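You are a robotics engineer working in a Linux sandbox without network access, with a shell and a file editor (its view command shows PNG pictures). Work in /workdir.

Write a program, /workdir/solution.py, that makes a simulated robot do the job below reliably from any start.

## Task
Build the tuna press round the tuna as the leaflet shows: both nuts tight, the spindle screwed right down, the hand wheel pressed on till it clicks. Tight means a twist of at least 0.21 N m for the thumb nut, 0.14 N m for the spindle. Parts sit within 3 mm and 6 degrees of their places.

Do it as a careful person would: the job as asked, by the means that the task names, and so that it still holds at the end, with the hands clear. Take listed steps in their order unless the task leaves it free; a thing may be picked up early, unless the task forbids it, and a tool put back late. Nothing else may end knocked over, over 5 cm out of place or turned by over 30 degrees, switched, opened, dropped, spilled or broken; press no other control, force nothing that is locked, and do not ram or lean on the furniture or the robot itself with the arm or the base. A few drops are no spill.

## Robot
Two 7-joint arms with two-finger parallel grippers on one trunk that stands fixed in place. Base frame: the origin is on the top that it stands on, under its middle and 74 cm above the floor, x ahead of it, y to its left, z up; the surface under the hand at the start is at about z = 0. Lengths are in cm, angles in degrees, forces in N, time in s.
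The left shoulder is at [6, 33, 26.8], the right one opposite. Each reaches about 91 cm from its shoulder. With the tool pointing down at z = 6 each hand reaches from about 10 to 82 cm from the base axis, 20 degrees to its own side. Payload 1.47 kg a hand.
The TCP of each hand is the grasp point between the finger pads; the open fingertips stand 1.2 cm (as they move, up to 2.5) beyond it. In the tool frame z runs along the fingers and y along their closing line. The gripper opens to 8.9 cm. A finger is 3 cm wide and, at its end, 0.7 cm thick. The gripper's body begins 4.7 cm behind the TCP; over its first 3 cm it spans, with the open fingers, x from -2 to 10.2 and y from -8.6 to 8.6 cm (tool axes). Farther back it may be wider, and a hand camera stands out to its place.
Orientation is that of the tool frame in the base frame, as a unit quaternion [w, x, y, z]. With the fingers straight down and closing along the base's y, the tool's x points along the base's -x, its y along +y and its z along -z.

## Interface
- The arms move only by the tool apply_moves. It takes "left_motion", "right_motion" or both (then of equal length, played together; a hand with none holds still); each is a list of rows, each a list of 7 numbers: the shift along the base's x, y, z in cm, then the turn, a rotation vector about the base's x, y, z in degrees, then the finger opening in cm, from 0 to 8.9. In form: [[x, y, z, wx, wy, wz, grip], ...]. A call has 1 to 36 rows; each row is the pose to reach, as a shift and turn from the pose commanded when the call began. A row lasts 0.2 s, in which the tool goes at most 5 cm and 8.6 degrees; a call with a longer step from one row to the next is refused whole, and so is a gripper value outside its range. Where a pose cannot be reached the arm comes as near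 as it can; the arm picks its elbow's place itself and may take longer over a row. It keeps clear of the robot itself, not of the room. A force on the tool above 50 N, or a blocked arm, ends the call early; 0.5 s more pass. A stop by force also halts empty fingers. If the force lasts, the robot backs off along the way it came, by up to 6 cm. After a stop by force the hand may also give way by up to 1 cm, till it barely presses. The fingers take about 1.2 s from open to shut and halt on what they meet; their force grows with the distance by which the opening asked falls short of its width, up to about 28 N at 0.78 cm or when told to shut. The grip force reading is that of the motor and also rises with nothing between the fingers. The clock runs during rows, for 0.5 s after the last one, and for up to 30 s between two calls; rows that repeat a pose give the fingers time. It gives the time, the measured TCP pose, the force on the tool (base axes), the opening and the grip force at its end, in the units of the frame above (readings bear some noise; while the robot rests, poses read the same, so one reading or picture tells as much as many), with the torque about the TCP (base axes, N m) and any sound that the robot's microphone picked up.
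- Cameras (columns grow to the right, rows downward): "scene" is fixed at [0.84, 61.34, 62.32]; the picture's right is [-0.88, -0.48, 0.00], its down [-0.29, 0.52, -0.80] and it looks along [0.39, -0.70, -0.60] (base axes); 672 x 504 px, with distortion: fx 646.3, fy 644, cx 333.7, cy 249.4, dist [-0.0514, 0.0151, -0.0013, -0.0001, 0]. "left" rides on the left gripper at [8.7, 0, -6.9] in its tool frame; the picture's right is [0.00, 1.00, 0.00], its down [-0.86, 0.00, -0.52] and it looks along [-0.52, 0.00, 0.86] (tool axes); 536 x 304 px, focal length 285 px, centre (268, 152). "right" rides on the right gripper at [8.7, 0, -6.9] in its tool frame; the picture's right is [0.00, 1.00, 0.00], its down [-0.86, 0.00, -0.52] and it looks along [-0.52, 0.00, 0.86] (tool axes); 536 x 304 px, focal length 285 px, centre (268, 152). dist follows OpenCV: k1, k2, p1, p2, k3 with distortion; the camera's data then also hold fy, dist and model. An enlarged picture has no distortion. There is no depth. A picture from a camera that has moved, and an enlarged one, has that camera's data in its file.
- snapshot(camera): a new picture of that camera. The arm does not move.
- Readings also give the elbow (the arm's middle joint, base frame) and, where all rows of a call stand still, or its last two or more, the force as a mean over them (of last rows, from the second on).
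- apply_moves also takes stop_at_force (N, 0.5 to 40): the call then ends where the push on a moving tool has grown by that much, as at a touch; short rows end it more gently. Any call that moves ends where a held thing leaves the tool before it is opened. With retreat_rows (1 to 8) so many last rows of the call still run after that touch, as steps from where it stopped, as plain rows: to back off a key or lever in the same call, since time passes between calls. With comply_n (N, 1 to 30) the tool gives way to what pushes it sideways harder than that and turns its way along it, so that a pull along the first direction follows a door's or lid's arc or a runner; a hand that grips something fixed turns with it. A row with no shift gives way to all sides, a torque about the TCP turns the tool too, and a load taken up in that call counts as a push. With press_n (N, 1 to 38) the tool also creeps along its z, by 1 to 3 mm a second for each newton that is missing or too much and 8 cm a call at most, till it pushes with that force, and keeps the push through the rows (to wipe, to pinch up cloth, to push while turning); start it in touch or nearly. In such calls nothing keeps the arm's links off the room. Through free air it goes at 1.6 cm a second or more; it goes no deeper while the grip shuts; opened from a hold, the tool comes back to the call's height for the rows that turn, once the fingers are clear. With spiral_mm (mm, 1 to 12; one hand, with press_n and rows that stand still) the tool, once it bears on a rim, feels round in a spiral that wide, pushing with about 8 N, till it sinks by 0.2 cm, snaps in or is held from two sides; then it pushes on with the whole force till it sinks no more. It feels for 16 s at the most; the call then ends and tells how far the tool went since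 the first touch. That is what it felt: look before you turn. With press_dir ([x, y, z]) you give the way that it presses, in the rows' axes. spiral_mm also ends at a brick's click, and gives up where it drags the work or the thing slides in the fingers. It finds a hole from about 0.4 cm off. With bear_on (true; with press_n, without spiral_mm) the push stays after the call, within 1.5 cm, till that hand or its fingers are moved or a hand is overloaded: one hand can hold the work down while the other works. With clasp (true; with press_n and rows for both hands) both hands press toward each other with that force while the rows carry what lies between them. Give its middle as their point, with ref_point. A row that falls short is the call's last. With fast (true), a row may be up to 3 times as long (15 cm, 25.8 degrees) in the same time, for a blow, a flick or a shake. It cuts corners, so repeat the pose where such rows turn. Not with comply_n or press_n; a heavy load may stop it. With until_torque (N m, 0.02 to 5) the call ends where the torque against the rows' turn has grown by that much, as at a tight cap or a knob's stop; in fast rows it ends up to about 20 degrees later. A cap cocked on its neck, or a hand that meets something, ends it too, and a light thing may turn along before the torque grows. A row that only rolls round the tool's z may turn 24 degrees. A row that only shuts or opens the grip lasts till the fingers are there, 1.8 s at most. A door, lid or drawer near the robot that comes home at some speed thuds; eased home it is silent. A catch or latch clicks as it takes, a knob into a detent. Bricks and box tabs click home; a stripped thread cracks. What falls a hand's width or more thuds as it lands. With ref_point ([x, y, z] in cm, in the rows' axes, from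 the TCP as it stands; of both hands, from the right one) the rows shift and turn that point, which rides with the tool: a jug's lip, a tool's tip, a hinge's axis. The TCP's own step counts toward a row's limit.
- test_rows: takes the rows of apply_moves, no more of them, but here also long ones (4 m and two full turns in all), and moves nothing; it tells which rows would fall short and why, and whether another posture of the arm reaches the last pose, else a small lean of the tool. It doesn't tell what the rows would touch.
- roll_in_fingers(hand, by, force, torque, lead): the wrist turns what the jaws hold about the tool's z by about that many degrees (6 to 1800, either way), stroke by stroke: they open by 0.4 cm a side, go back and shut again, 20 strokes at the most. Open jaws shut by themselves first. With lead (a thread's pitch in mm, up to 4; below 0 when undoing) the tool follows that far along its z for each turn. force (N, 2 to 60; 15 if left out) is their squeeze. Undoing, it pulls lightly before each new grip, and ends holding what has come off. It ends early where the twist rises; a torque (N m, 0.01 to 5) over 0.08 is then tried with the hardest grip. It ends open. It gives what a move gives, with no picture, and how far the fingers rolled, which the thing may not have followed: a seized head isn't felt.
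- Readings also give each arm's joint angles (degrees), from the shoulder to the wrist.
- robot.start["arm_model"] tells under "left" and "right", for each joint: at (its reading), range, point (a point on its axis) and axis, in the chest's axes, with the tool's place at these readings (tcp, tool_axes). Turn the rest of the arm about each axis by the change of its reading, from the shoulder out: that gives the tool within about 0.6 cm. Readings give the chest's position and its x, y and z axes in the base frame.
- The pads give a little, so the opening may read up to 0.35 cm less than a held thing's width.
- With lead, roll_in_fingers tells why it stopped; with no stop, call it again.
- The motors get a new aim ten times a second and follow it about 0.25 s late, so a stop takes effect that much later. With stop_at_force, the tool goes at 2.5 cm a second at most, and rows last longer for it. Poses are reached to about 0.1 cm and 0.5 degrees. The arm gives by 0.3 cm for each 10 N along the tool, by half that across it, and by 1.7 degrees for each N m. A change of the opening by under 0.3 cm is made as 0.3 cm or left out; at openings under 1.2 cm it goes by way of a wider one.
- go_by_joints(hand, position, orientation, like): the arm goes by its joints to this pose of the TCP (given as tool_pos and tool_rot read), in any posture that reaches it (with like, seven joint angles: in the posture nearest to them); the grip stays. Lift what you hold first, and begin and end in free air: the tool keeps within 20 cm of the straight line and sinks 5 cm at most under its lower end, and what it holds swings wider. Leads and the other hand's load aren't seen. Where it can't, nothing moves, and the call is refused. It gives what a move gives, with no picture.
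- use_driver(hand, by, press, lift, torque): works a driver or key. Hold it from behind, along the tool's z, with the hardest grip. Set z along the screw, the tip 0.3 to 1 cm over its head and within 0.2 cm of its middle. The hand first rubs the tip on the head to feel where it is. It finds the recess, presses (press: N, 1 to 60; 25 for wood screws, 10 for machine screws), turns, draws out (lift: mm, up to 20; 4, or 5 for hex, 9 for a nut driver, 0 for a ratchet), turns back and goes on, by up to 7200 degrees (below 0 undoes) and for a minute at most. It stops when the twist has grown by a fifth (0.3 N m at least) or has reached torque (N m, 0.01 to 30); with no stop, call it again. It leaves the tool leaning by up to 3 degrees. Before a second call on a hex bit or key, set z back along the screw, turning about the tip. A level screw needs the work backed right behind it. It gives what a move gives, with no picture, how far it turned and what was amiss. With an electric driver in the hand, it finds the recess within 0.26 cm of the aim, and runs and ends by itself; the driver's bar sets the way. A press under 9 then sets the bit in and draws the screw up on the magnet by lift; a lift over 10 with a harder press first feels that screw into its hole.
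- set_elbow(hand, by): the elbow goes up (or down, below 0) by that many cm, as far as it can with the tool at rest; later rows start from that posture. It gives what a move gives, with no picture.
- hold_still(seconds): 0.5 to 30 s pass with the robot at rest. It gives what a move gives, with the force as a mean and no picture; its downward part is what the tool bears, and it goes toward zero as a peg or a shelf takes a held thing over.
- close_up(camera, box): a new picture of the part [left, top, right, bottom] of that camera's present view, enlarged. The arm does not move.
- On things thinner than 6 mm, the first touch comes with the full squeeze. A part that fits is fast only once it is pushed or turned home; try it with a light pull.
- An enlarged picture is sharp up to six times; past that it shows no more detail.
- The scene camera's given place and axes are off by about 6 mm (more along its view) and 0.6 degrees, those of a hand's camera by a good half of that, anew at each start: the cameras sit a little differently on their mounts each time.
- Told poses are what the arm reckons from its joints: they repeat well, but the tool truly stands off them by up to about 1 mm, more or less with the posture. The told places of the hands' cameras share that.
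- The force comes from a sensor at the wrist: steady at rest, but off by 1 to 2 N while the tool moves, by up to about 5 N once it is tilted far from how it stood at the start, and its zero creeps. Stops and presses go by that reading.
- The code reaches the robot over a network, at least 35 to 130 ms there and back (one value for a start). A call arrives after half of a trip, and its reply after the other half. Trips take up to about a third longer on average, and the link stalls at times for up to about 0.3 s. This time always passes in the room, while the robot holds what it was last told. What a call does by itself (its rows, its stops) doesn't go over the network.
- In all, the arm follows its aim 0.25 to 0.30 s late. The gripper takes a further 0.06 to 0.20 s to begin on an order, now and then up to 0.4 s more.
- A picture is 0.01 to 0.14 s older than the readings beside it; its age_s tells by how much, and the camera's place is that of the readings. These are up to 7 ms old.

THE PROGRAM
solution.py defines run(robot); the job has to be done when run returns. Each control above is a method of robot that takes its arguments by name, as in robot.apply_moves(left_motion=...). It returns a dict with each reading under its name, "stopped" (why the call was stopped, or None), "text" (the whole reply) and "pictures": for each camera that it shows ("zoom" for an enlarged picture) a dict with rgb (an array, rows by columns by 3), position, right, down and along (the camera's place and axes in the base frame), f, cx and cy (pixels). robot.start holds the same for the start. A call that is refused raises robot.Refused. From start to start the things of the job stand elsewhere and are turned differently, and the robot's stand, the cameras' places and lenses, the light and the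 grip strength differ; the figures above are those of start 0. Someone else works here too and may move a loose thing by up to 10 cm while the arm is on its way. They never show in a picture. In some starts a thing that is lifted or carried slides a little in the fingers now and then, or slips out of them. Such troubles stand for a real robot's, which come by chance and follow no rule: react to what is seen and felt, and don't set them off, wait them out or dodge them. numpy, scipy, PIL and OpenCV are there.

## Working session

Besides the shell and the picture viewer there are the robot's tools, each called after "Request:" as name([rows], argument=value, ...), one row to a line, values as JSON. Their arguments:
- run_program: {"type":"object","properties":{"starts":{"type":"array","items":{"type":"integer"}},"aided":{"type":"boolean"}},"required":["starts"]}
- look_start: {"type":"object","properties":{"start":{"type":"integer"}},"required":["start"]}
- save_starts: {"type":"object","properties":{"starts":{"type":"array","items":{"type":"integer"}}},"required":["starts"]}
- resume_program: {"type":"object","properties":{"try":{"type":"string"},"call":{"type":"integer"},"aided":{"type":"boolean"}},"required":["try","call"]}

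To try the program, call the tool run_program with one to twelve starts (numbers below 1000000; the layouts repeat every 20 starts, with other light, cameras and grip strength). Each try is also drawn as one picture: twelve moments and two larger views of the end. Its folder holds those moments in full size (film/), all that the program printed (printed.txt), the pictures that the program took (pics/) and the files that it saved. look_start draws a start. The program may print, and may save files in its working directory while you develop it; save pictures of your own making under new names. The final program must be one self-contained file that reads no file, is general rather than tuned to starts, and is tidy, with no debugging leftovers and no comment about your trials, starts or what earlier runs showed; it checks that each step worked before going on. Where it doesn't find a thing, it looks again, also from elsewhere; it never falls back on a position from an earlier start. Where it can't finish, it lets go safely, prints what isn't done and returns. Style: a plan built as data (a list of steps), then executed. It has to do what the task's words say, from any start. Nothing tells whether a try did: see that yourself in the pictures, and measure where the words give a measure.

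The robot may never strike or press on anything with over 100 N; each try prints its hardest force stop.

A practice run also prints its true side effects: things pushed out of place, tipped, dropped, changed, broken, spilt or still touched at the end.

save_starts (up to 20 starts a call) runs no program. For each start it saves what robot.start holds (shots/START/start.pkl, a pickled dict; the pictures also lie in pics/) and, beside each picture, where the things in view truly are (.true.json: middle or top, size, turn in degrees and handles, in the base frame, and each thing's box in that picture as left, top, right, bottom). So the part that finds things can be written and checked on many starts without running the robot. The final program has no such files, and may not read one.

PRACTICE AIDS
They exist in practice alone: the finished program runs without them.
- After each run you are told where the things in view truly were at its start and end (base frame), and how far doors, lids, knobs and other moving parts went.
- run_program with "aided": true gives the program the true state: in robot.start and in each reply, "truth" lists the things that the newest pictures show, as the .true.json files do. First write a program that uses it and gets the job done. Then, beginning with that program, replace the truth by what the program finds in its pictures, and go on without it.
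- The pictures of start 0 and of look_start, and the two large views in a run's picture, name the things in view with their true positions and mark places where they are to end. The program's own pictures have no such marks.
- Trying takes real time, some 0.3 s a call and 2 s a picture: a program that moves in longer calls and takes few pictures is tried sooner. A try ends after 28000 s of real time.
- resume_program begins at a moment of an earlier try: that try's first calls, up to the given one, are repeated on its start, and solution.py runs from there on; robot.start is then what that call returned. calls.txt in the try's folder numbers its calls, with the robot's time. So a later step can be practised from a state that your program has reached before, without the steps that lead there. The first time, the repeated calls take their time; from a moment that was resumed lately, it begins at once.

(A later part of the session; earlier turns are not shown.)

```bash
cd /workdir; cat src/d_arm.py src/e_bench.py
```

```text
# ---------------------------------------------------------------------------- the arms

WIDE_OPEN = 8.9
CAMERA = Pose(np.array([8.7, 0.0, -6.9]), turn([0, -31.1, 0]) @ turn([0, 0, 90]))
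FRAME, FOCAL = np.array([536, 304]), 285.0
BODY = (Box((-2.6, -5.2, -8), (2.6, 5.2, -4.7)), Box((-3.8, -5.2, -16), (3.8, 5.2, -8)),
        Box((-6.1, -2, -12.2), (-3.8, 2, -8.2)), Box((3.8, -1, -13), (8, 1, -8.5)),
        Box((7, -1.8, -10), (10.6, 1.8, -6.2)), Tube(5.5, -28, -16))


def fingertips(opening):
    """How far the fingertips stand beyond the TCP; they swing on links 5.5 cm long."""
    return np.sqrt(5.5 ** 2 - (opening / 2 - 0.9) ** 2) - 3.0


def fingers(opening):
    """The fingers with their links, as boxes in the tool frame."""
    tip, inner = fingertips(opening), opening / 2
    sections = ((1.55, 0.85, 0, 4.2), (1.25, 1.6, 0.9, 4.2), (1.5, 2.2, 3.8, 5), (1.5, 3.6, 4.9, 6), (1.5, 5.2, 5.8, 9))
    return tuple(Box((-x, min(side * inner, side * (inner + thick)), tip - end), (x, max(side * inner, side * (inner + thick)), tip - begin))
                 for x, thick, begin, end in sections for side in (-1, 1))


@lru_cache(maxsize=None)
def hand_skin(opening):
    return np.vstack([box.skin(0.4 if k < 4 else 0.9) for k, box in enumerate(fingers(opening))] + [s.skin(1.2) for s in BODY])


class Slipped(Trouble):
    """The held part has left the fingers."""


class Refused(Trouble):
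    """The robot finds no way to a pose."""


class Arm:
    """One arm with its hand and camera: what it last read, and the moves that it can make."""

    def __init__(self, robot, side):
        self.robot, self.side = robot, side
        start = robot.start
        chest = Pose(np.array(start["chest position"]), np.array(start["chest axes"]).T)
        model = start["arm_model"][side]
        self.zero, self.limits = np.array(model["at"]), np.array(model["range"])
        self.pivots = chest.to_world(model["point"])
        self.axes = unit(model["axis"]) @ chest.rot.T
        self.tool = chest @ Pose(np.array(model["tcp"]), turn(rotvec(np.array(model["tool_axes"]).T)))
        self.read(start)
        self.aim, self.grip = self.pose, WIDE_OPEN
        self.mount, self.tint = np.zeros(6), np.ones(3)
        self.press = None       # the press's frame as this arm reckons it
        self.load = None        # the thing in the fingers
        self.held = None        # its pose in the tool frame
        self.width = 0.0        # its width between the fingers
        self.parked = False
        self.yaws = (-135, 45) if side == "left" else (135, -45)    # these fit between the rods

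    def read(self, reply):
        w, x, y, z = reply[f"{self.side}_tool_rot"]
        self.pose = Pose(np.array(reply[f"{self.side}_tool_pos"]), Rotation.from_quat([x, y, z, w]).as_matrix())
        self.joints = np.array(reply[f"{self.side}_joint angles"])
        self.force = np.array(reply[f"{self.side}_ft_force"])
        self.torque = np.array(reply[f"{self.side}_wrist_torque"])
        self.opening = reply[f"{self.side}_opening"]
        self.stopped = reply.get("stopped") or ""
        return reply

    def chain(self, joints):
        """The tool's pose at these joint angles, and the pivots and axes of the joints."""
        frame, pivots, axes = Pose(np.zeros(3)), [], []
        for pivot, axis, rot in zip(self.pivots, self.axes, turn(self.axes * (joints - self.zero)[:, None])):
            pivots.append(frame.to_world(pivot))
            axes.append(frame.rot @ axis)
            frame = frame @ Pose(pivot - rot @ pivot, rot)
        return frame @ self.tool, np.array(pivots), np.array(axes)

    def posture(self, pose):
        """Joint angles for the pose with the elbow straight above the arm's line, or None."""
        sense = np.sign(self.axes[0][2])
        azimuth = bearing(pose.pos - 20 * pose.axis - self.pivots[0])
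        upright = swing(pose.axis, -UP) @ pose.rot
        joints = np.array([azimuth * sense, -10, 0, 115, 0, 75, wrap((azimuth - bearing(upright[:, 0])) * sense)])
        free = [0, 1, 3, 4, 5, 6]
        for _ in range(40):
            tool, pivots, axes = self.chain(joints)
            error = np.r_[pose.pos - tool.pos, 20 * np.radians(rotvec(pose.rot @ tool.rot.T))]
            if np.linalg.norm(error) < 0.02:
                inside = np.all((joints > self.limits[:, 0] + 5) & (joints < self.limits[:, 1] - 5))
                return joints if inside and joints[3] > 24 and joints[5] > 12 else None
            jacobian = np.hstack([np.cross(axes, tool.pos - pivots), 20 * axes])[free].T
            change = np.degrees(np.linalg.solve(jacobian.T @ jacobian + np.eye(6), jacobian.T @ error))
            joints[free] += change * min(1.0, 20 / np.abs(change).max())
        return None

    def forearm(self, joints):
        """Points on the middle line of the forearm."""
        pivots = self.chain(joints)[1]
        return np.linspace(pivots[3], pivots[5], 8)

    def shape(self):
        """Points on the hand and on what it holds, in the tool frame."""
        hand = hand_skin(round(self.opening, 1))
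        return np.vstack([hand, self.held.to_world(self.load.part.skin)]) if self.load else hand

    def swing_to(self, pose, halvings=2):
        """Goes to the pose by the joints, which also brings the elbow in; a long way in stages."""
        joints = self.posture(pose)
        if joints is None:
            raise Refused(f"the {self.side} hand does not reach {pose.pos.round(1)}")
        x, y, z, w = Rotation.from_matrix(pose.rot).as_quat().tolist()
        self.parked = False
        try:
            reply = self.read(self.robot.go_by_joints(hand=self.side, position=pose.pos.tolist(),
                                                      orientation=[w, x, y, z], like=joints.tolist()))
        except self.robot.Refused as refusal:
            note('refused', refusal, self.joints.round(), joints.round())
            if not halvings:
                raise Refused(f"the {self.side} arm cannot go there: {refusal}") from None
            self.swing_to(self.chain((self.joints + joints) / 2)[0], halvings - 1)
            return self.swing_to(pose, halvings - 1)
        self.aim = self.pose if reply["stopped"] else pose
        return self.must_pass(reply)

    def move(self, pose=None, grip=None, step=4.0, rest=0, **options):
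        """Goes straight to the pose, step cm a row, and stays there for rest more rows."""
        pose = pose or self.aim
        self.grip = self.grip if grip is None else float(np.clip(grip, 0, WIDE_OPEN))
        self.parked = False
        for _ in range(8):
            way = np.r_[pose.pos - self.aim.pos, rotvec(pose.rot @ self.aim.rot.T)]
            count = int(max(1, np.ceil(np.linalg.norm(way[:3]) / step), np.ceil(np.linalg.norm(way[3:]) / 8)))
            shares = np.arange(1, min(count, 36 - rest) + 1) / count
            rows = [[*(way * share).tolist(), self.grip] for share in np.r_[shares, [shares[-1]] * rest]]
            reply = self.read(self.robot.apply_moves(**{f"{self.side}_motion": rows}, **options))
            stopped, share = self.stopped, shares[-1]
            if "row's line" in stopped:
                share = (self.pose.pos - self.aim.pos) @ way[:3] / max(way[:3] @ way[:3], 1e-6)
            self.aim = Pose(self.aim.pos + share * way[:3], turn(share * way[3:]) @ self.aim.rot)
            if stopped and "row's line" not in stopped:
                self.aim = self.pose
            self.must_hold(reply)
            if "left the tool" not in stopped and (stopped or share == 1):
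                break
        return reply

    def go(self, pose=None, **options):
        """A move that is to meet nothing."""
        self.must_pass(self.move(pose, **options))

    def feel_to(self, pose, step, force):
        """Goes slowly to the pose, or till it touches something. True if it got there."""
        free = self.force
        for _ in range(4):
            if not self.move(pose, step=step, stop_at_force=force)["stopped"]:
                return True
            onward = np.clip(pose.pos - self.aim.pos, -0.1, 0.1)
            self.move(self.aim.shifted(onward), rest=2)
            if np.linalg.norm(self.force - free) > 1.5:
                break
        return np.linalg.norm(pose.pos - self.pose.pos) < 0.2

    def must_hold(self, reply):
        if self.load and ("left the tool" in self.stopped or self.opening < self.width - 0.9):
            raise Slipped(f"the {self.load.part.name} slipped out of the fingers")

    def must_pass(self, reply):
        self.must_hold(reply)
        if reply["stopped"]:
            raise Trouble(f"the {self.side} hand was stopped: {reply['stopped']}")

    def wait(self):
        self.must_hold(self.read(self.robot.hold_still(seconds=0.5)))

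    def view(self, box):
        """A picture of that part of the camera's frame, once the arm has come to rest."""
        self.wait()
        picture = self.robot.close_up(camera=self.side, box=[int(v) for v in box])["pictures"]["zoom"]
        view = View(picture, self.mount, self.tint)
        view.screens = [(fingers(min(self.opening, WIDE_OPEN)), self.pose)]
        return view

    def view_of(self, points, margin):
        """A close-up that holds the points, with margin cm round them."""
        q = (self.pose @ CAMERA).to_local(points)
        uv = FRAME / 2 + FOCAL * q[:, :2] / q[:, 2:]
        size = FRAME * np.clip(np.max((np.ptp(uv, axis=0) + 2 * margin * FOCAL / q[:, 2].mean()) / FRAME), 0.2, 1)
        corner = np.clip((uv.min(0) + uv.max(0) - size) / 2, 0, FRAME - size)
        return self.view([*corner, *(corner + size)])


# ---------------------------------------------------------------------------- what is where
ELBOW = 15.5        # from the middle of an elbow to a wall, with a margin


@dataclass(eq=False)
class Thing:
    part: Part
    pose: Pose = None       # None while it is not known
    seat: Pose = None       # where it sits in the press's frame, once it is built in
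    fallen: bool = False    # it may lie in any way
    doubts: list = field(default_factory=list)  # poses at which a close look did not find it
    trail: list = field(default_factory=list)   # places near which it is likely to be, if it is lost

    @property
    def middle(self):
        return self.pose.to_world(self.part.middle)


def low_point(part, rot):
    """How far the part reaches below its middle when it is turned by rot."""
    lean = np.radians(angle_between(rot[:, 2], UP))
    return max(s.outer * np.sin(lean) + (part.height / 2 - z) * np.cos(lean)
               for s in part.solids if isinstance(s, Tube) for z in (0 if s is part.solids[0] else s.z0, s.z1)) \
        if lean > 0.01 else part.height / 2


class Bench:
    """The press, its board and the loose things round it."""

    def __init__(self, press, arms):
        self.press = press
        self.posts = tuple(Tube(10.5, 0, 36, x=arm.pivots[0][0], y=arm.pivots[0][1]) for arm in arms)
        self.leaflet = press @ LEAFLET_STAND
        self.things = []

    def off(self, box, places):
        """How far the places lie outside the outline of a box of the press's frame."""
        return box.distance(self.press.to_local(places) * [1, 1, 0] + box.high[2] * UP - 1e-3 * UP)

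    def ground(self, places):
        return np.select([self.off(PLINTH, places) <= 0, self.off(BOARD, places) <= 0], [PLINTH_TOP, BOARD_TOP], 0.0)

    def others(self, skip=None):
        return [thing for thing in self.things if thing.pose and thing is not skip]

    def screens(self, thing):
        """What may hide the thing from a camera."""
        near = [other for other in self.others(thing) if np.linalg.norm(other.middle - thing.middle) < 16]
        return [(RODS + PRESS.solids[:1], self.press)] + [(other.part.solids, other.pose) for other in near]

    def clearance(self, points, skip=None, posts=True):
        """For each point, the distance (up to 8) to anything but the flat tops and the thing to skip."""
        fixed = [((*PRESS.solids, CUP, *PINS, *BRIDGE_RESTS, *WALLS), self.press), (LEAFLET.solids, self.leaflet),
                 (self.posts if posts else (), at(0, 0, 0))]
        middle = (points.min(0) + points.max(0)) / 2
        reach = np.linalg.norm(points.max(0) - middle) + 8
        least = np.full(len(points), 8.0)
        for solids, where in fixed + [(thing.part.solids, thing.pose) for thing in self.others(skip)]:
            near = [solid for solid in solids if solid.distance(where.to_local(middle)) < reach]
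            if near:
                least = np.minimum(least, distance(near, where.to_local(points)))
        return least

    def headroom(self, points):
        """How far the points are from the table and from the board, taken a little larger."""
        board = Box(np.add(BOARD.low, [-0.25, -0.25, 0]), np.add(BOARD.high, [0.25, 0.25, 0]))
        return distance((TABLE, board), self.press.to_local(points)).min()

    def elbow_room(self, arm, joints):
        """By how much the elbow is farther from the walls than it needs to be. Tightly folded, it may swing out."""
        return distance(WALLS, self.press.to_local(arm.forearm(joints)[0])) - ELBOW - max(joints[3] - 165, 0) / 3

    def free_spots(self, thing):
        """A few roomy places on the board, not far from the thing."""
        places = grid(self.press.pos, 36, 2.0) + BOARD_TOP * UP
        inside = [self.off(BOARD, places + 5 * heading(side)) <= 0 for side in range(0, 360, 90)]
        places = places[np.all(inside, axis=0)]
        merit = self.clearance(places + UP, thing) - 0.08 * np.linalg.norm(places - thing.middle, axis=1)
        merit -= np.maximum(20 - distance(self.posts, places + UP), 0)
        spots = []
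        for _ in range(3):
            spots.append(places[np.argmax(merit)])
            merit[np.linalg.norm(places - spots[-1], axis=1) < 8] = -np.inf
        return spots

    def attitudes(self, part, places, fallen):
        """The ways in which the part may rest: how likely, a rotation, and where its middle can then be."""
        ground, off_board = self.ground(places), self.off(BOARD, places)
        if part is BRIDGE:
            on_rests = np.linalg.norm(places - self.press.to_world([16.5, -25.5, 0]), axis=1) < 2
            ground = np.where(on_rests, BRIDGE_REST_TOP, ground)
        spins = np.arange(0, part.repeat, 6 if fallen or part is not BRIDGE else 180) if part.repeat else [0]
        rots = [(1.0, self.press.rot @ turn((90 + spin) * UP)) for spin in spins]
        if part is SPINDLE or fallen and part.waist:
            yaws = range(0, 180, 6) if part is SPACER else range(0, 360, 20)
            rots += [(1.0 if part.height > 2 * part.radius else 0.8, swing(UP, heading(yaw))) for yaw in yaws]
        if part is NUT or fallen and part is WHEEL:
            rots += [(0.85, turn([180, 0, 0]) @ turn(spin * UP)) for spin in spins]
        for odds, rot in rots:
            yield odds, rot, places + (ground + low_point(part, rot))[:, None] * UP
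        if part is SLEEVE or fallen and part.radius > 2:
            for side in range(0, 360, 90):
                out = self.press.rot @ heading(side)
                beside = (off_board > 0) & (self.off(BOARD, places - 4 * out) <= 0)
                for lean in (15, 22):
                    rot = turn(lean * np.cross(UP, out))
                    yield 1.0, rot, places[beside] + low_point(part, rot) * UP

    def sighting(self, thing, views):
        """The best score and pose for the thing in the views, where nothing else is known to be."""
        part, fallen = thing.part, thing.fallen
        known = [(LEAFLET.solids, self.leaflet), (RODS, self.press)] + [(other.part.solids, other.pose) for other in self.others(thing)]
        for view in views:
            view.blank(known + view.screens)
        places = grid(self.press.pos, 60, 0.25)
        middles = places + (self.ground(places) + min(part.height, 4 * part.radius) / 2)[:, None] * UP
        places = places[np.any([view.promise(part, middles) for view in views], axis=0)]
        behind = self.leaflet.to_local(places + part.height / 2 * UP)
        free = (behind[:, 2] > 1) | (np.abs(behind[:, 1]) > 21 + part.height / 2)
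        free &= distance(self.posts, places + UP) > 0
        free &= (self.off(PLINTH, places) > part.radius / 2) | fallen & (self.off(PLINTH, places) <= 0)
        free &= (part in (SPINDLE, NUT)) | (np.linalg.norm(self.press.to_local(places) - [CUP.x, CUP.y, 0], axis=1) > CUP.outer)
        best = 0.0, None
        for odds, rot, middles in self.attitudes(part, places[free], fallen):
            if len(middles):
                scores = odds * pooled([view.scan(part, rot, middles, 0.25) for view in views])
                if thing.trail:
                    scores *= 1 - 0.3 * ramp(np.linalg.norm(middles[:, None, :2] - np.array(thing.trail)[:, :2], axis=2).min(1), 14, 24)
                for doubt in thing.doubts:
                    if angle_between(doubt.axis, rot[:, 2]) < 45:
                        scores *= np.where(np.linalg.norm(middles - doubt.to_world(part.middle), axis=1) < 1.5, 0.7, 1.0)
                if scores.max() > best[0]:
                    best = scores.max(), Pose(middles[np.argmax(scores)] - rot @ part.middle, rot)
        return best

    def update(self, views):
        """Checks the loose things against the views, and looks for those that are not where they were."""
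        unsure = []
        for thing in self.things:
            if thing.seat is None:
                score = best_match(views, thing.part, [thing.pose], grid([0, 0], 0.4, 0.2), 0.15)[0] if thing.pose else 0.0
                if score < 1.2 * thing.part.clear:
                    unsure.append((thing, thing.pose if score > 0.6 * thing.part.clear else None, score))
                    thing.pose = None
        for thing, former, former_score in unsure:
            score, pose = self.sighting(thing, views)
            note('spot', thing.part.name, score, pose and pose.to_world(thing.part.middle), pose and pose.lean, former_score)
            thing.pose = pose if score > max(0.85 * thing.part.clear, 1.5 * former_score) else former

    def place_leaflet(self, views):
        shifts = np.arange(-10, 10.1, 0.25)[:, None] * self.press.rot[:, 1]
        self.leaflet = best_match(views, LEAFLET, [self.press @ LEAFLET_STAND], shifts, 0.2)[1]
```

```bash
cd /workdir; cat src/f_grips.py
```

```text
# ---------------------------------------------------------------------------- choosing a grip

TOPPLED = 35.0      # a thing that leans by more than this has to be stood up first
FOREARM = 6.5       # radius


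@dataclass(frozen=True)
class Hold:
    tool: Pose          # in the frame of the part
    width: float
    margin: float       # by how much the fingers are wider as they come
    tilt: float = 0.0
    penalty: float = 0.0


@dataclass(frozen=True)
class Grip:
    arm: Arm
    hold: Hold
    turned: np.ndarray  # about how the tool is turned where it lets go
    spot: np.ndarray    # where it sets the part down


def holds_from_above(thing, tilts=(0, 12, -12, 24, -24, 33, -33)):
    """Holds for a part that stands on its foot, or on its head."""
    part, flipped = thing.part, thing.pose.lean > 90
    stance = Pose(part.height * UP, turn([180, 0, 0])) if flipped else at(0, 0, 0)
    spins = (0, 180) if part is BRIDGE else np.arange(22.5, 360, 45 if part is WHEEL else 15)
    for tilt, spin in product(tilts, spins):
        rot = pointing_down(spin, tilt)
        contact = ((0.2 if flipped else part.tips) + 0.6 + np.sin(np.radians(abs(tilt)))) * UP
        tool = Pose(contact - (fingertips(part.width) - 0.6) * rot[:, 2], rot)
        yield Hold(stance @ tool, part.width, 2.4, tilt, abs(tilt) / 12)


def slanted_holds(thing):
    """Holds for a quarter turn, with the part's waist near the tips and more or less near a corner."""
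    part, pose, holds = thing.part, thing.pose, []
    for (k, tilt), (aside, deep) in product(enumerate((50, 58, 42, -35, -42)), ((0.5, 0.75), (0.9, 0.6), (1.2, 0.3), (-0.6, 0.6), (-1.1, 0.6))):
        for yaw in range(0, 360, 30) if pose.lean > 150 else [bearing(-tilt * pose.axis)]:
            rot = pointing_down(yaw, tilt)
            tool = Pose(pose.to_world(part.waist * UP) - rot @ [-aside * np.sign(tilt), 0, fingertips(part.width) - deep], rot)
            holds.append(Hold(pose.inverse() @ tool, part.width, 1.6, tilt, 0.3 * k + abs(aside) - deep + 0.25))
    return sorted(holds, key=lambda hold: hold.penalty)


def level_holds(thing):
    """Holds for moving a lying part as it is: across it at several places, or by its ends."""
    part, pose = thing.part, thing.pose
    places = [(part.height / 2, aside, part.height, 90) for aside in (0, 1, -1) if part.height < 7]
    for z in np.arange(0.25, part.height + 0.8, 1.05):
        widest = max((s for s in part.solids if s.z0 - 1.8 < z < s.z1 + 1.8), key=lambda s: s.outer)
        if min(widest.z1, z + 1.5) - max(widest.z0, z - 1.5) > 0.65:
            places.append((z, 0, 2 * widest.outer, 0))
    holds = []
    for (z, aside, width, across), back, margin in product(places, (0, 180), (1.6, 0.9)):
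        rot = pointing_down(bearing(pose.axis) + across + back)
        tool = Pose(pose.to_world(z * UP) + rot @ [aside, 0, 0.7 - fingertips(width)], rot)
        penalty = 0.15 * abs(z - part.height / 2) + across / 300 + abs(aside) / 2 + 1.6 - margin
        holds.append(Hold(pose.inverse() @ tool, width, margin, 0.0, penalty))
    return sorted(holds, key=lambda hold: hold.penalty)


def setting_down(part, held, turned, spot):
    """The tool's pose, turned about so, that rests the held part squarely on the spot."""
    axis = turned @ held.axis
    if abs(axis[2]) < 0.7:
        squared, height = axis * [1, 1, 0], part.radius
    else:
        squared, height = (UP, part.waist) if axis[2] > 0 else (-UP, part.height - part.waist)
    turned = swing(axis, squared) @ turned
    return Pose(spot + height * UP - turned @ held.to_world(part.waist * UP), turned)


class Planner:
    """Chooses an arm and a hold with which a thing can be both taken and set down."""

    def __init__(self, bench, arms):
        self.bench, self.arms = bench, arms
        self.failed = []    # grips to avoid from now on

    def room(self, pose, hold, margin, skip, back):
        """How clear the hand stays on its way along back to the pose."""
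        hand = pose.to_world(hand_skin(round(min(hold.width + margin, WIDE_OPEN), 1)))
        if min(self.bench.headroom(hand), self.bench.headroom(pose.to_world(hand_skin(hold.width)))) < 0.12:
            return -1.0
        return min(self.bench.clearance(hand + far * back, skip).min() for far in (0, 3, 7))

    def reach(self, arm, pose, back=0.0):
        """The joint angles for the pose, if the arm is free there, above it, and back along the tool."""
        for shift in (12 * UP, -back * pose.axis, 0)[::1 if back else 2]:
            joints = arm.posture(pose.shifted(shift))
            if joints is None or self.bench.elbow_room(arm, joints) < 0:
                return None
        return joints if self.bench.clearance(arm.forearm(joints), posts=False).min() > FOREARM + 1 else None

    def choose(self, thing, holds, puts, skip):
        """The best grip, or None. puts(arm, hold) lists the ways to set down: cost, turn and spot."""
        best, least = None, np.inf
        for hold in holds:
            if hold.penalty + 0.6 > least:
                break
            take = thing.pose @ hold.tool
            room = self.room(take, hold, hold.margin, skip, -take.axis)
            for arm in self.arms if room > 0.1 else ():
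                joints = self.reach(arm, take, 9.0 if hold.tilt else 0.0)
                if joints is None:
                    continue
                cost = hold.penalty + max(1.5 - room, 2.6 - 4 * room, 0) + 0.012 * abs(joints[3] - 135) + 0.001 * abs(joints[6])
                cost += sum(grip.arm is arm and angle_between(grip.hold.tool.rot[:, 0], hold.tool.rot[:, 0]) < 40 for grip in self.failed)
                for extra, turned, spot in puts(arm, hold):
                    put = setting_down(thing.part, hold.tool.inverse(), turned, spot)
                    there = self.reach(arm, put) if cost + extra + 0.1 < least else None
                    if there is not None:
                        total = cost + extra + 0.003 * abs(there[3] - 135) + 0.001 * np.abs(there - joints)[4:].sum()
                        room_there = self.room(put, hold, 1.0, skip, UP) if total < least else -1.0
                        total += max(1.5 - 3 * room_there, 0)
                        if room_there > 0.1 and total < least:
                            best, least = Grip(arm, hold, turned, spot), total
        return best

    def for_building_in(self, thing, seat, screwed):
        def puts(arm, hold):
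            yaws = (90, -90) if thing.part is BRIDGE else (*arm.yaws, *np.add(arm.yaws, 90))
            return [(0.4 * (k > 1), arm.press.rot @ pointing_down(yaw, hold.tilt), arm.press.to_world(seat)) for k, yaw in enumerate(yaws)]

        holds = holds_from_above(thing, (0,)) if screwed else holds_from_above(thing)
        return self.choose(thing, holds, puts, thing)

    def for_shifting(self, thing):
        """Takes a standing thing to a free spot."""
        def puts(arm, hold):
            return [(0.0, pointing_down(yaw, hold.tilt), spot) for spot in spots for yaw in (0, 90, -90)]

        spots = self.bench.free_spots(thing)
        return self.choose(thing, holds_from_above(thing), puts, thing)

    def for_turning(self, thing, skip):
        """A quarter turn toward upright. The spindle goes into its holder, which also serves as a stand."""
        def puts(arm, hold):
            tilt = hold.tilt - 90 * np.sign(hold.tilt)
            return [(cost, pointing_down(yaw, tilt), spot) for cost, spot in spots for yaw in range(0, 360, 30)]

        holder = self.bench.press.to_world([CUP.x, CUP.y, CUP.z1])
        spots = [(0.0, spot) for spot in self.bench.free_spots(skip)[:2]]
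        if thing.part is SPINDLE:
            spots = [(0.0, holder - (CUP.z1 - CUP.z0) * UP)]
        elif thing.part is NUT and self.bench.clearance(holder[None] + 2 * UP, skip)[0] > 2:
            spots = [(0.0, holder)]
        return self.choose(thing, slanted_holds(thing), puts, skip)

    def for_freeing(self, thing):
        """Takes a toppled thing to where there is room to turn it."""
        if thing.pose.lean > 150:
            return self.for_shifting(thing)
        for spot, by in product(self.bench.free_spots(thing), (0, 45, -45, 90, -90, 135, -135, 180)):
            rot = turn(by * UP) @ thing.pose.rot
            there = Thing(thing.part, Pose(spot + thing.part.radius * UP - thing.part.waist * rot[:, 2], rot))
            if self.for_turning(there, thing):
                grip = self.choose(thing, level_holds(thing), lambda arm, hold: [(0.0, rot @ hold.tool.rot, spot)], thing)
                if grip:
                    return grip
        return None
```

```bash
cd /workdir; head -330 src/g_job.py
```

```text
# ---------------------------------------------------------------------------- the plan

@dataclass(frozen=True)
class Step:
    """Builds in one part. Heights are those of its foot, in the frame of the press."""
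    part: Part
    meets: float            # where it may first touch
    rests: float            # where it comes to rest by its own weight
    y: float = 0.0
    over: Part = None       # the part with which it is lined up, if not the press itself
    soft: bool = False      # it may touch the tuna
    home: float = 0.0       # where it ends, if it is screwed or pressed on from there
    lead: float = 0.0       # mm a turn
    torque: float = 0.0     # N m, with a margin over what counts as tight


PLAN = [
    Step(DISH, meets=4.75, rests=PLINTH_TOP),
    Step(BLOCK, meets=6.2, rests=4.6, over=DISH),
    Step(TUNA, meets=6.7, rests=6.7, over=BLOCK, soft=True),
    Step(SLEEVE, meets=9.7, rests=4.6, over=BLOCK, soft=True),
    Step(PLUNGER, meets=10.95, rests=9.7, over=SLEEVE, soft=True),
    Step(SPACER, meets=ROD_TOP, rests=PLINTH_TOP, y=ROD_OFFSET),
    Step(SPACER, meets=ROD_TOP, rests=PLINTH_TOP, y=-ROD_OFFSET),
    Step(BRIDGE, meets=ROD_TOP, rests=13.5),
    Step(NUT, meets=ROD_TOP, rests=15.45, y=ROD_OFFSET, home=14.7, lead=1.25, torque=0.3),
    Step(NUT, meets=ROD_TOP, rests=15.45, y=-ROD_OFFSET, home=14.7, lead=1.25, torque=0.3),
    Step(SPINDLE, meets=15.3, rests=14.75, over=BRIDGE, home=13.2, lead=4.0, torque=0.2),
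    Step(WHEEL, meets=18.0, rests=17.6, over=SPINDLE, home=16.75),
]

# Parts that are easy to tell come first, so that nothing else is looked for where they are.
SEARCH_ORDER = (BRIDGE, DISH, BLOCK, TUNA, SLEEVE, PLUNGER, WHEEL, NUT, SPACER, SPINDLE)
SURVEY_ROWS = (42, 29, 16, 3, -10, -23, -36)
ATTEMPTS = 18       # for one step, counting each search, each grip and each recovery
# Where to try next when a part lands on a rim: along the fingers' pads, where it is less sure, and across.
SEARCH_OFFSETS = ((0.13, 0), (-0.13, 0), (0, 0.13), (0, -0.13), (0.26, 0.05), (-0.26, -0.05), (0.15, -0.17), (-0.15, 0.17),
                  (0.15, 0.2), (-0.15, -0.2), (0.39, 0), (-0.39, 0), (0.52, 0), (-0.52, 0), (0.65, 0), (-0.65, 0))


# ---------------------------------------------------------------------------- doing it

def overhead(place, height):
    """The tool's pose that has the camera at that height over the place, looking nearly down."""
    rot = pointing_down(-90, 21)
    return Pose(place * [1, 1, 0] + height * UP - rot @ CAMERA.pos, rot)


class Job:
    def __init__(self, robot):
        self.robot = robot
        self.left, self.right = self.arms = [Arm(robot, side) for side in ("left", "right")]
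        self.bench = self.planner = None
        self.grip = None        # the one in use
        self.taken_at = None    # the tool's pose as it took its load
        self.done = []          # steps

    # ------------------------------------------------------------------------ getting about

    def travel(self, arm, goal):
        """Takes the hand to the goal from above, no higher over the things than it has to."""
        def raised(pose, floor):
            """The pose with all of the hand above the floor, as far as the arm reaches, and its joints."""
            for by in np.arange(max(floor - pose.to_world(shape)[:, 2].min(), 0), -0.1, -2.5):
                joints = arm.posture(pose.shifted(by * UP))
                if joints is not None:
                    return pose.shifted(by * UP), joints
            return pose, arm.posture(pose)

        def room(joints):
            points = arm.chain(joints)[0].to_world(shape[::3])
            return min(self.bench.clearance(points, arm.load, posts=False).min(), points[:, 2].min() - 9, self.bench.elbow_room(arm, joints) + 2)

        if arm.posture(goal) is None:
            raise Refused(f"the {arm.side} hand does not reach {goal.pos.round(1)}")
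        shape = arm.shape()
        for floor in (12.5, 15, 17.5, 20, 23, 26, 30, 35):
            (start, first), (end, last) = raised(arm.aim, floor), raised(goal, floor)
            first = arm.joints if first is None else first
            if last is None or room(first) < 0.4:
                continue
            least = min(room(first) - 0.1, 1.2)
            if all(room(joints) > least for joints in np.linspace(first, last, 4 + int(np.abs(last - first).max() / 2.5))):
                if start.pos[2] > arm.aim.pos[2] + 0.1:
                    arm.go(start, step=2.5)
                arm.swing_to(end)
                if end.pos[2] > goal.pos[2] + 0.01:
                    arm.go(goal, step=2.5)
                return
        raise Refused(f"the {arm.side} hand finds no free way")

    def park(self, arm):
        if not arm.parked:
            place = self.bench.press.to_world([15, -43, 44]) if arm is self.right else np.array([36.0, 40, 36])
            self.travel(arm, Pose(place, pointing_down(0)))
            arm.parked = True

    def bring(self, arm, goal):
        self.park(self.right if arm is self.left else self.left)
        self.travel(arm, goal)

    # ------------------------------------------------------------------------ finding things

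    def find_press(self):
        self.right.swing_to(Pose(np.array([44.0, -42, 36]), pointing_down(0)))
        for x, y in ((34, -12), (34, 12), (46, -4), (28, -4)):
            self.left.swing_to(overhead(np.array([x, y, 0.0]), 44))
            view = self.left.view([0, 0, *FRAME])
            places = grid([x, y + 8], 26, 0.25) + (PLINTH_TOP + RING.height / 2) * UP
            ring = places[np.argmax(pooled([view.scan(RING, np.eye(3), places, 0.25)]))]
            poses = [at(*ring[:2], 0, yaw) for yaw in range(-45, 46, 3)]
            score, press = best_match([view], PRESS, poses, grid([0, 0], 0.5, 0.25), 0.2)
            note('press', score, press.pos, press.yaw)
            if score > PRESS.clear:
                self.bench = Bench(press, self.arms)
                self.planner = Planner(self.bench, self.arms)
                return
        raise Trouble("the press is not to be seen")

    def calibrate(self, arm):
        """Looks at the press from all round to learn how the camera sits and where the press is."""
        press, views = self.bench.press, []
        one, other = arm.yaws
        for y, z, yaw in ((8, 22, one), (0, 24, one), (0, 9, one), (0, 9, other), (0, 24, other), (-8, 22, other)):
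            self.bring(arm, press @ Pose(np.array([0.0, y, z]), pointing_down(yaw)))
            views.append(arm.view_of(press.to_world(PRESS.skin), 1.0))

        def pose_of(x):
            for view in views:
                view.correct(x[3:])
            return press @ at(x[0], x[1], 0, x[2])

        x = fit(views, PRESS, pose_of, 9, reaches=(0.8, 0.6, 0.4, 0.25, 0.15, 0.1), prior=0.5)
        arm.press, arm.mount = pose_of(x), x[3:]
        marble = np.median(sample(views[1].smooth, views[1].project(grid(press.pos, 3.5, 0.1) + PLINTH_TOP * UP)), axis=0)
        arm.tint = marble / marble.mean()
        note('calib', arm.side, x, arm.press.pos, arm.press.yaw, score_at(views, PRESS, arm.press))
        if score_at(views, PRESS, arm.press) < PRESS.clear:
            raise Trouble(f"the {arm.side} camera does not make out the press")

    def survey(self, rows, x=8):
        """Pictures from high over the board, one for each y of the press's frame."""
        views = []
        for y in rows:
            arm = self.left if y > -4 else self.right
            place = overhead(self.bench.press.to_world([x, y, 0]), 44)
            if arm.posture(place) is not None:
                if arm.grip < WIDE_OPEN:
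                    arm.go(grip=WIDE_OPEN)
                self.bring(arm, place)
                views.append(arm.view([86, 0, 450, 206]))
        return views

    def take_stock(self):
        self.find_press()
        self.calibrate(self.left)
        self.bench.press = self.left.press
        views = self.survey(SURVEY_ROWS[:4])
        self.calibrate(self.right)
        views += self.survey(SURVEY_ROWS[4:])
        self.bench.place_leaflet(views)
        self.bench.things = [Thing(part) for part in SEARCH_ORDER for step in PLAN if step.part is part]
        self.bench.update(views)

    def search(self, thing):
        """Looks all over the bench again, and from elsewhere too if the thing does not show."""
        for x in (8, -6, 20):
            self.bench.update(self.survey(SURVEY_ROWS, x))
            if thing.pose:
                return
            thing.fallen = True
        raise Hopeless(f"the {thing.part.name} is not to be seen")

    def look_at(self, arm, thing, reach=1.2):
        """The thing's pose by a close look at where it is thought to be, or None if it is not there."""
        part, pose = thing.part, thing.pose
        view = arm.view_of(pose.to_world(part.skin), reach + 0.5)
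        view.screens += self.bench.screens(thing)
        view.by_colour = 0.5
        lying, leaning = TOPPLED < pose.lean < 150, 5 < pose.lean <= TOPPLED

        def moved(pose, shift, by):
            middle, rot = pose.to_world(part.middle), turn(by)
            return Pose(middle + shift + rot @ (pose.pos - middle), rot @ pose.rot)

        spins = np.arange(-24, 25, 4) if lying or part is WHEEL else np.arange(-4, 5, 1) if part is BRIDGE else [0]
        poses = [moved(pose, 0, spin * UP) for spin in spins]
        if leaning:
            poses = [moved(pose, 0, [a, b, 0]) for a, b in product((-8, -4, 0, 4, 8), repeat=2)]
        elif lying:
            poses += [moved(pose, 0, 180 * UP) for pose in poses if part is not SPACER and part is not SLEEVE]
        elif part is NUT:
            over = pose if pose.lean > 90 else moved(pose, 0, [180, 0, 0])
            over = best_match([view], part, [over], grid([0, 0], reach, 0.1), 0.1)[1]
            boss = best_match([view], BOSS, [over], grid([0, 0], 0.1, 0.05), 0.05)[0]
            poses = [over if boss > BOSS.clear else moved(over, 0, [180, 0, 0])]
        score, pose = best_match([view], part, poses, grid([0, 0], reach, 0.1), 0.05 if lying and part is SPINDLE else 0.1)

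        def pose_of(x):
            return moved(pose, [x[0], x[1], 0], 10 * x[2:] * [leaning, leaning, lying or part.repeat > 0])

        if score > part.clear:
            pose = pose_of(fit([view], part, pose_of, 5))
        note('look', part.name, score, pose.to_world(part.middle), pose.lean, bearing(pose.axis) if pose.lean > 5 else pose.yaw, view=view, show=(part, pose))
        return pose if score > part.clear else None

    def look_in_hand(self, arm):
        """Looks whether the held part has slid down in the fingers, and allows for it."""
        part, expected = arm.load.part, arm.pose @ arm.held
        view = arm.view_of(expected.to_world(part.skin), 0.8)
        view.by_colour = 0.0
        score, pose = best_match([view], part, [expected], np.arange(-1.1, 0.5, 0.04)[:, None] * UP, 0.06)
        note('in hand', part.name, score, score_at([view], part, expected), pose.pos - expected.pos, view=view, show=(part, pose))
        if score > max(0.25, 1.15 * score_at([view], part, expected)):
            arm.held = arm.pose.inverse() @ pose

    # ------------------------------------------------------------------------ handling

    def fetch(self, thing, grip):
        """Takes the thing with that grip. False if a close look shows that it needs another."""
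        part, arm, hold, expected = thing.part, grip.arm, grip.hold, thing.pose
        self.grip = grip
        self.planner.failed.append(grip)
        take = expected @ hold.tool
        rise = expected.to_world(part.skin)[:, 2].max() + 3 - take.to_world(hand_skin(hold.width))[:, 2].min()
        note('fetch', part.name, arm.side, 'tilt', hold.tilt, 'width', hold.width, 'yaw', take.yaw, 'to', self.bench.press.to_local(grip.spot))
        arm.go(grip=hold.width + hold.margin)
        self.bring(arm, take.shifted(rise * take.axis / take.axis[2]))
        thing.pose = self.look_at(arm, thing)
        if thing.pose is None:
            thing.doubts.append(expected)
            self.planner.failed.pop()
            raise Trouble(f"the {part.name} is not where it was")
        take = thing.pose @ hold.tool
        if (angle_between(expected.axis, thing.pose.axis) > 30 or arm.posture(take) is None
                or self.planner.room(take, hold, hold.margin, thing, -take.axis) < 0.05):
            self.planner.failed.pop()
            return False
        arm.go(take.shifted((rise - 2) * take.axis / take.axis[2]))
        if not arm.feel_to(take, 0.4, 3):
            raise Trouble(f"the fingers meet something on their way to the {part.name}")
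        arm.go(grip=hold.width - part.squeeze)
        arm.wait()
        note('gripped', arm.opening, arm.force, arm.pose.pos - take.pos)
        if not -0.8 < arm.opening - hold.width < 0.3:
            raise Trouble(f"the fingers did not get the {part.name}")
        self.planner.failed.pop()
        along = (arm.pose.inverse() @ thing.pose).pos * [1, 0, 1]
        thing.trail = [thing.middle, grip.spot]
        arm.load, arm.held, arm.width = thing, Pose(along + hold.tool.inverse().pos * [0, 1, 0], hold.tool.rot.T), hold.width
        self.taken_at = arm.aim
        arm.go(arm.aim.shifted(2 * UP), step=0.7)
        return True

    def resting(self, grip, spot):
        """The tool's pose with the held part resting on the spot; the bridge lies along the rods."""
        arm, part = grip.arm, grip.arm.load.part
        pose = setting_down(part, arm.held, grip.turned, spot)
        if part is BRIDGE:
            skew = wrap(2 * ((pose @ arm.held).yaw - arm.press.yaw - 90)) / 2
            pose = setting_down(part, arm.held, turn(-skew * UP) @ pose.rot, spot)
        return pose

    def lower(self, grip, spot, meets=0.0, soft=False):
        """Lowers the held part till it rests on the spot, feeling its way in from meets cm higher."""
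        arm, part = grip.arm, grip.arm.load.part
        self.bring(arm, self.resting(grip, spot).shifted((meets + 2.5) * UP))
        arm.wait()
        free, pace, offsets, deepest = arm.force, 0.06 if soft else 0.12, iter(SEARCH_OFFSETS), np.inf
        if meets:
            self.look_in_hand(arm)
        goal = self.resting(grip, spot)
        arm.move(goal.shifted((meets + 1.5) * UP), step=0.3, stop_at_force=2.5)
        arm.move(goal.shifted((meets + 1.0) * UP + (arm.aim.pos - arm.pose.pos) * [0.7, 0.7, 0]), step=2 * pace, stop_at_force=2.5)
        note('  over', arm.pose.pos - goal.pos, rotvec(arm.pose.rot @ goal.rot.T))
        for _ in range(45):
            before = arm.pose.pos[2]
            arm.move(arm.aim.shifted(-min(before - goal.pos[2] + 0.15, 35 * pace) * UP), step=pace, stop_at_force=2.5)
            note('  lower', arm.pose.pos - goal.pos, arm.force - free, arm.stopped)
            if arm.pose.pos[2] - goal.pos[2] < 0.12:
                return
            if not arm.stopped:
                continue
            arm.move(arm.aim.shifted(-pace * UP), rest=3)
            push = arm.force - free
            sideways = push * [1, 1, 0]
            note('  push', arm.pose.pos - goal.pos, push, arm.torque)
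            stuck = arm.pose.pos[2] > before - 0.03
            if np.linalg.norm(push) < 1.2 and not stuck:
                continue
            if meets and deepest == np.inf:
                self.look_in_hand(arm)
                goal = self.resting(grip, spot)
            gap = arm.pose.pos[2] - goal.pos[2]
            if (push[2] > 1.2 or stuck) and (gap < 0.2 or not meets):
                return
            if gap < meets - 0.3 or gap < deepest - 0.04 and np.linalg.norm(sideways) > 0.7:
                arm.move(arm.aim.shifted(pace * UP + 0.015 * sideways + 0.03 * unit(sideways)))
            else:
                offset = next(offsets, None)
                if offset is None:
                    break
                arm.move(arm.aim.shifted(0.4 * UP))
                arm.move(goal.shifted((gap + 0.3) * UP + turn(goal.yaw * UP) @ [*offset, 0]), rest=1)
            deepest = min(deepest, gap)
        raise Trouble(f"the {part.name} does not go down")

    def let_go(self, arm):
        thing, arm.load = arm.load, None
        thing.pose = arm.pose @ arm.held
        arm.go(grip=arm.width + 1.0)

    def back_off(self, arm, thing):
        """Lifts the open hand clear of the thing."""
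        top = thing.pose.to_world(thing.part.skin)[:, 2].max()
        arm.go(arm.aim.shifted((top + 3 - arm.pose.to_world(arm.shape())[:, 2].min()) * UP), step=1.0)

    def put_back(self, arm):
        """Sets the held thing down where it was taken."""
        thing = arm.load
        if np.hypot(*(arm.aim.pos - self.taken_at.pos)[:2]) > 0.5:
            self.travel(arm, self.taken_at.shifted(3 * UP))
        arm.feel_to(self.taken_at, 0.12, 2.5)
        self.let_go(arm)
        self.back_off(arm, thing)

    def relocate(self, thing, grip):
        """Sets the thing down again, turned or in another place, so that it is easier to take."""
```

```bash
cd /workdir; tail -n +331 src/g_job.py
```

```text
        in_holder = thing.part is SPINDLE and grip.hold.tilt != 0
        if self.fetch(thing, grip):
            self.lower(grip, grip.spot, CUP.z1 - CUP.z0 if in_holder else 0.0)
            self.let_go(grip.arm)
            self.back_off(grip.arm, thing)

    def reach_round(self, arm, thing, yaw):
        """Brings the open fingers round a part that stands in the press; from above, unless they are there."""
        part = thing.part
        pose = Pose(thing.pose.to_world((part.tips + fingertips(part.width)) * UP), pointing_down(yaw))
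        if np.linalg.norm(pose.pos - arm.aim.pos) > 1.5 or abs(wrap(yaw - arm.aim.yaw)) > 5:
            arm.go(grip=part.width + 1.6)
            self.travel(arm, pose.shifted((part.height - part.tips + 1) * UP))
        if not arm.feel_to(pose, 0.2, 2.5):
            raise Trouble(f"the fingers meet the {part.name}")

    def centre(self, arm, thing, yaw):
        """Pushes a soft part to the middle by closing the fingers lightly on it."""
        self.reach_round(arm, thing, yaw)
        arm.go(grip=thing.part.width - 0.3)
        arm.go(grip=thing.part.width + 1.0)

    def screw(self, arm, step, thing):
        """Turns the part down its thread till it is tight."""
        self.reach_round(arm, thing, arm.aim.yaw)
        start, depth = arm.pose.pos[2], thing.pose.pos[2] - step.home + 0.3
        for _ in range(6):
            turns = min(2.0, 10 * (depth - start + arm.pose.pos[2]) / step.lead)
            if turns < 0.1:
                break
            reply = arm.read(self.robot.roll_in_fingers(hand=arm.side, by=float(360 * turns), force=15, torque=step.torque, lead=step.lead))
            arm.aim, arm.grip = arm.pose, arm.opening
            note('  roll', start - arm.pose.pos[2], reply['stopped'], [l[:150] for l in reply['text'].split('\n') if not l.startswith(('left', 'right', 'chest', 'time', 'stopped'))])
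            if "torque asked" in arm.stopped:
                return arm.go(grip=step.part.width + 1.0)
        raise Trouble(f"the {step.part.name} does not come tight")

    def press_on(self, arm, thing):
        """Presses on the middle of the thing with closed fingers, harder and harder till it clicks."""
        top = thing.pose.to_world(thing.part.height * UP)
        arm.go(grip=0)
        arm.go(Pose(top + (fingertips(0) + 0.6) * UP, arm.aim.rot), step=1.0)
        arm.move(arm.aim.shifted(-2 * UP), step=0.2, stop_at_force=3)
        for force in (8, 16, 24, 30, 34, 38):
            heard = arm.move(press_n=force, rest=8).get("heard")
            note('  press', force, arm.pose.pos, arm.force, heard, arm.stopped)
            if heard or arm.stopped:
                break
        arm.move(arm.aim.shifted(7 * UP), step=1.5, rest=2)
        arm.aim = arm.pose
        arm.go(grip=WIDE_OPEN)
        if not heard:
            raise Trouble("the hand wheel does not click")

    def seat_of(self, step):
        """Where the step's part is to rest, in the frame of the press. It follows the part under it only part of the way."""
        base = next((other.seat.pos for other in self.bench.things if other.part is step.over), [0, 0])
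        return np.array([0.6 * base[0], 0.6 * base[1] + step.y, step.rests])

    def build_in(self, step, thing, grip):
        if self.fetch(thing, grip):
            self.lower(grip, grip.spot, step.meets - step.rests, step.soft)
            self.let_go(grip.arm)
            thing.pose = Pose(grip.spot, turn(thing.pose.yaw * UP))
            self.finish(grip.arm, step, thing)

    def finish(self, arm, step, thing):
        """Does what is left once the part rests on its seat, and checks the result."""
        if step.lead:
            self.screw(arm, step, thing)
        if step.part is TUNA:
            self.centre(arm, thing, arm.aim.yaw + (-90 if arm.aim.yaw > 0 else 90))
        self.back_off(arm, thing)
        if step.home and not step.lead:
            self.press_on(arm, thing)
        thing.pose = Pose(thing.pose.pos * [1, 1, 0] + (step.home or step.rests) * UP, thing.pose.rot)
        self.inspect(arm, thing)

    def inspect(self, arm, thing):
        """Checks by a close look, from several sides if need be, that the part sits where it should."""
        for yaw in (None, *arm.yaws):
            if yaw is not None:
                self.bring(arm, Pose(thing.pose.to_world((thing.part.height + 6) * UP), arm.press.rot @ pointing_down(yaw)))
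            seen = self.look_at(arm, thing, 0.8)
            if seen and seen.lean < 5 and np.linalg.norm(seen.pos - thing.pose.pos) < 0.35:
                thing.pose, thing.seat = seen, arm.press.inverse() @ seen
                note('SEAT', thing.part.name, thing.seat.pos)
                return
        raise Trouble(f"the {thing.part.name} is not in its place")

    def find_on_press(self, arm, step, thing):
        """Looks from two sides for a part that was let go over its seat. True if it rests on that."""
        part, views = thing.part, []
        seat = Pose(arm.press.to_world(self.seat_of(step)), arm.press.rot @ turn(90 * UP))
        arm.go(grip=WIDE_OPEN)
        thing.pose = seat.shifted((step.meets - step.rests) * (part is not SPACER) * UP)
        for yaw in arm.yaws:
            self.bring(arm, Pose(thing.pose.to_world((part.height + 7) * UP), arm.press.rot @ pointing_down(yaw)))
            views.append(arm.view_of(seat.to_world(part.skin), 2.5))
            views[-1].screens += self.bench.screens(thing)
            views[-1].by_colour = 0.5
        heights = np.arange((step.home or step.rests) - step.rests, thing.pose.pos[2] - step.rests + 0.3, 0.12)
        shifts = (grid([0, 0], 1.5, 0.15) + heights[:, None, None] * UP).reshape(-1, 3)
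        poses = [Pose(seat.pos, turn(spin * UP) @ seat.rot) for spin in range(0, 45 if part is WHEEL else 1, 5)]
        score, pose = max((best_match(views, part, poses, chunk, 0.1) for chunk in np.array_split(shifts, len(heights))), key=lambda found: found[0])
        off = pose.pos - seat.pos
        note('on press', part.name, score, off, view=views[-1], show=(part, pose))
        thing.pose = pose if score > 1.2 * part.clear else None
        if thing.pose and np.hypot(*off[:2]) < (1.0 if part is TUNA else 0.35) and off[2] < 0.3:
            thing.pose = Pose(seat.pos + min(off[2], 0) * UP, pose.rot)
            return True
        return False

    # ------------------------------------------------------------------------ the steps

    def advance(self, step, thing):
        """Does the next thing that brings the part nearer to its seat."""
        if thing.pose is None:
            return self.search(thing)
        if thing.pose.lean > TOPPLED:
            grip = self.planner.for_turning(thing, thing) or self.planner.for_freeing(thing)
        else:
            grip = self.planner.for_building_in(thing, self.seat_of(step), step.lead > 0)
            if grip:
                return self.build_in(step, thing, grip)
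            grip = self.planner.for_shifting(thing)
        if grip is None:
            raise Hopeless(f"neither hand gets at the {thing.part.name}")
        self.relocate(thing, grip)

    def recover(self, step, thing, trouble):
        """Frees the hand after trouble, and finishes the step if the part has come to rest on its seat."""
        grip, arm = self.grip, self.grip.arm
        if arm.load and not isinstance(trouble, Slipped):
            self.planner.failed.append(grip)
            return self.put_back(arm)
        if isinstance(trouble, Refused):
            return
        thing.fallen |= arm.load is not None
        thing.pose = arm.load = None
        arm.go(grip=max(arm.grip, grip.hold.width + 1))
        arm.move(arm.aim.shifted(-4 * arm.aim.axis), step=1.0)
        if np.hypot(*(arm.press.to_local(arm.pose.pos) - self.seat_of(step))[:2]) < 4:
            if self.find_on_press(arm, step, thing):
                if step.part is TUNA:
                    self.centre(arm, thing, arm.aim.yaw)
                self.finish(arm, step, thing)

    def carry_out(self, step):
        loose = [thing for thing in self.bench.things if thing.part is step.part and thing.seat is None]
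        thing, trouble = min(loose, key=lambda thing: thing.pose.lean if thing.pose else 360), None
        for _ in range(ATTEMPTS):
            try:
                if trouble and self.grip:
                    self.recover(step, thing, trouble)
                else:
                    self.advance(step, thing)
                self.grip = trouble = None
            except Hopeless:
                raise
            except Trouble as error:
                note('TROUBLE', error, loud=True)
                trouble = error
            if thing.seat:
                self.planner.failed.clear()
                return self.done.append(step)
        raise Trouble(f"the {step.part.name} could not be built in")

    def withdraw(self):
        """Sets down what is still held and takes both hands away."""
        for arm in sorted(self.arms, key=lambda arm: arm.parked):
            try:
                if arm.load:
                    self.put_back(arm)
                if self.bench:
                    self.park(arm)
            except Trouble as trouble:
                print(f"The {arm.side} hand stays where it is: {trouble}.")



def run(robot):
    job = Job(robot)
    try:
        job.take_stock()
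        for step in PLAN:
            job.carry_out(step)
        print("The press is built.")
    except Trouble as trouble:
        print(f"Stopped because {trouble}. Not built in:", ", ".join(step.part.name for step in PLAN[len(job.done):]))
    job.withdraw()
```

```bash
cd /workdir; cat runs/020_start25/dbg.txt | grep -v "^.*  lower\|  over" | cut -c1-220 | sed -n 1,200p | tail -90
```

```text
   4 press 0.70 [25.75 2.00 0.00] 0.00
  27 calib left [0.22 0.01 0.02 -0.04 0.10 -0.10 0.14 -0.10 0.03] [25.97 2.01 0.00] 0.02 0.71
  62 calib right [0.09 0.01 0.04 -0.01 0.17 0.56 0.25 -0.11 0.02] [26.06 2.02 0.00] 0.05 0.68
  71 spot bridge 0.72 [42.47 -23.49 3.30] 0.00 0.00
  71 spot drip dish 0.71 [29.97 22.01 2.20] 0.00 0.00
  71 spot drain block 0.48 [29.22 31.26 2.25] 0.00 0.00
  71 spot tuna 0.60 [40.72 17.76 2.70] 0.00 0.00
  71 spot sleeve 0.74 [41.22 26.01 4.38] 0.00 0.00
  71 spot plunger 0.69 [20.47 -27.49 2.90] 0.00 0.00
  71 spot hand wheel 0.73 [40.72 4.01 2.05] 0.00 0.00
  71 spot thumb nut 0.74 [30.47 -30.74 1.95] 0.00 0.00
  71 spot thumb nut 0.66 [19.47 -20.74 1.95] 0.00 0.00
  71 spot spacer 0.66 [34.97 -22.99 5.85] 0.00 0.00
  71 spot spacer 0.56 [34.97 -28.99 5.85] 0.00 0.00
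  71 spot spindle 0.64 [34.97 -14.99 3.60] 0.00 0.00
  71 fetch drip dish right tilt 0 width 1.60 yaw 112.52 to [0.09 0.01 4.20]
  76 look drip dish 0.70 [30.03 22.04 2.20] 0.00 90.02
  80 gripped 1.60 [-0.50 -0.40 0.30] [-0.05 -0.03 -0.03]
  87 in hand drip dish 0.57 0.57 [0.00 0.00 -0.02]
  94 look drip dish 0.67 [26.10 2.04 5.20] 0.00 112.68
  94 SEAT drip dish [0.04 0.02 4.20]
  94 fetch drain block right tilt 0 width 5.30 yaw 142.52 to [0.11 0.03 4.60]
 100 look drain block 0.71 [29.34 31.22 2.25] 0.00 90.02
 104 gripped 5.28 [-0.20 0.20 0.40] [0.04 0.00 0.04]
 111 in hand drain block 0.60 0.61 [0.00 0.00 -0.02]
 118 look drain block 0.67 [26.10 2.08 5.65] 0.00 82.58
 118 SEAT drain block [0.04 0.06 4.60]
 118 fetch tuna left tilt 0 width 5.00 yaw 112.52 to [0.03 0.04 6.70]
 125 look tuna 0.65 [40.74 17.81 2.70] 0.00 90.02
 129 gripped 4.45 [0.70 0.40 1.60] [-0.00 -0.04 0.02]
 148 look tuna 0.50 [26.08 1.92 8.20] 0.00 22.53
 148 SEAT tuna [0.11 -0.09 6.70]
 148 fetch sleeve left tilt 0 width 6.10 yaw 112.52 to [0.03 0.04 4.60]
 153 look sleeve 0.69 [41.30 26.09 4.38] 0.00 90.02
 157 gripped 6.00 [0.40 0.60 0.90] [0.01 -0.01 -0.00]
 164 in hand sleeve 0.49 0.49 [0.00 0.00 0.02]
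 173 look sleeve 0.60 [25.96 2.07 7.77] 0.00 22.68
 173 SEAT sleeve [-0.01 0.06 4.60]
 173 fetch plunger left tilt -12 width 1.80 yaw 22.52 to [-0.00 0.03 9.70]
 179 look plunger 0.60 [20.40 -27.62 2.90] 0.00 90.02
 183 gripped 1.81 [0.80 0.20 0.10] [0.03 -0.03 0.01]
 190 in hand plunger 0.61 0.60 [0.00 0.00 0.02]
 198 look plunger 0.56 [26.02 2.08 11.40] 0.00 112.53
 198 SEAT plunger [0.05 0.07 9.70]
 198 fetch spacer right tilt 0 width 2.00 yaw 112.52 to [0.08 8.01 4.20]
 203 look spacer 0.68 [35.04 -22.94 5.85] 0.00 90.02
 207 gripped 1.99 [-0.20 0.00 0.50] [-0.00 0.02 -0.04]
 213 in hand spacer 0.55 0.54 [0.00 0.00 0.06]
 222 look spacer 0.66 [26.11 10.02 8.85] 0.00 112.47
 222 SEAT spacer [0.06 8.00 4.20]
 222 fetch spacer right tilt 0 width 2.00 yaw 112.52 to [0.09 -7.99 4.20]
 226 look spacer 0.68 [35.06 -28.93 5.85] 0.00 90.02
 230 gripped 1.99 [0.20 0.10 0.30] [-0.03 0.04 -0.01]
 232 TROUBLE the spacer slipped out of the fingers
 259 spot spacer 0.68 [6.97 16.51 1.00] 90.00 0.00
```

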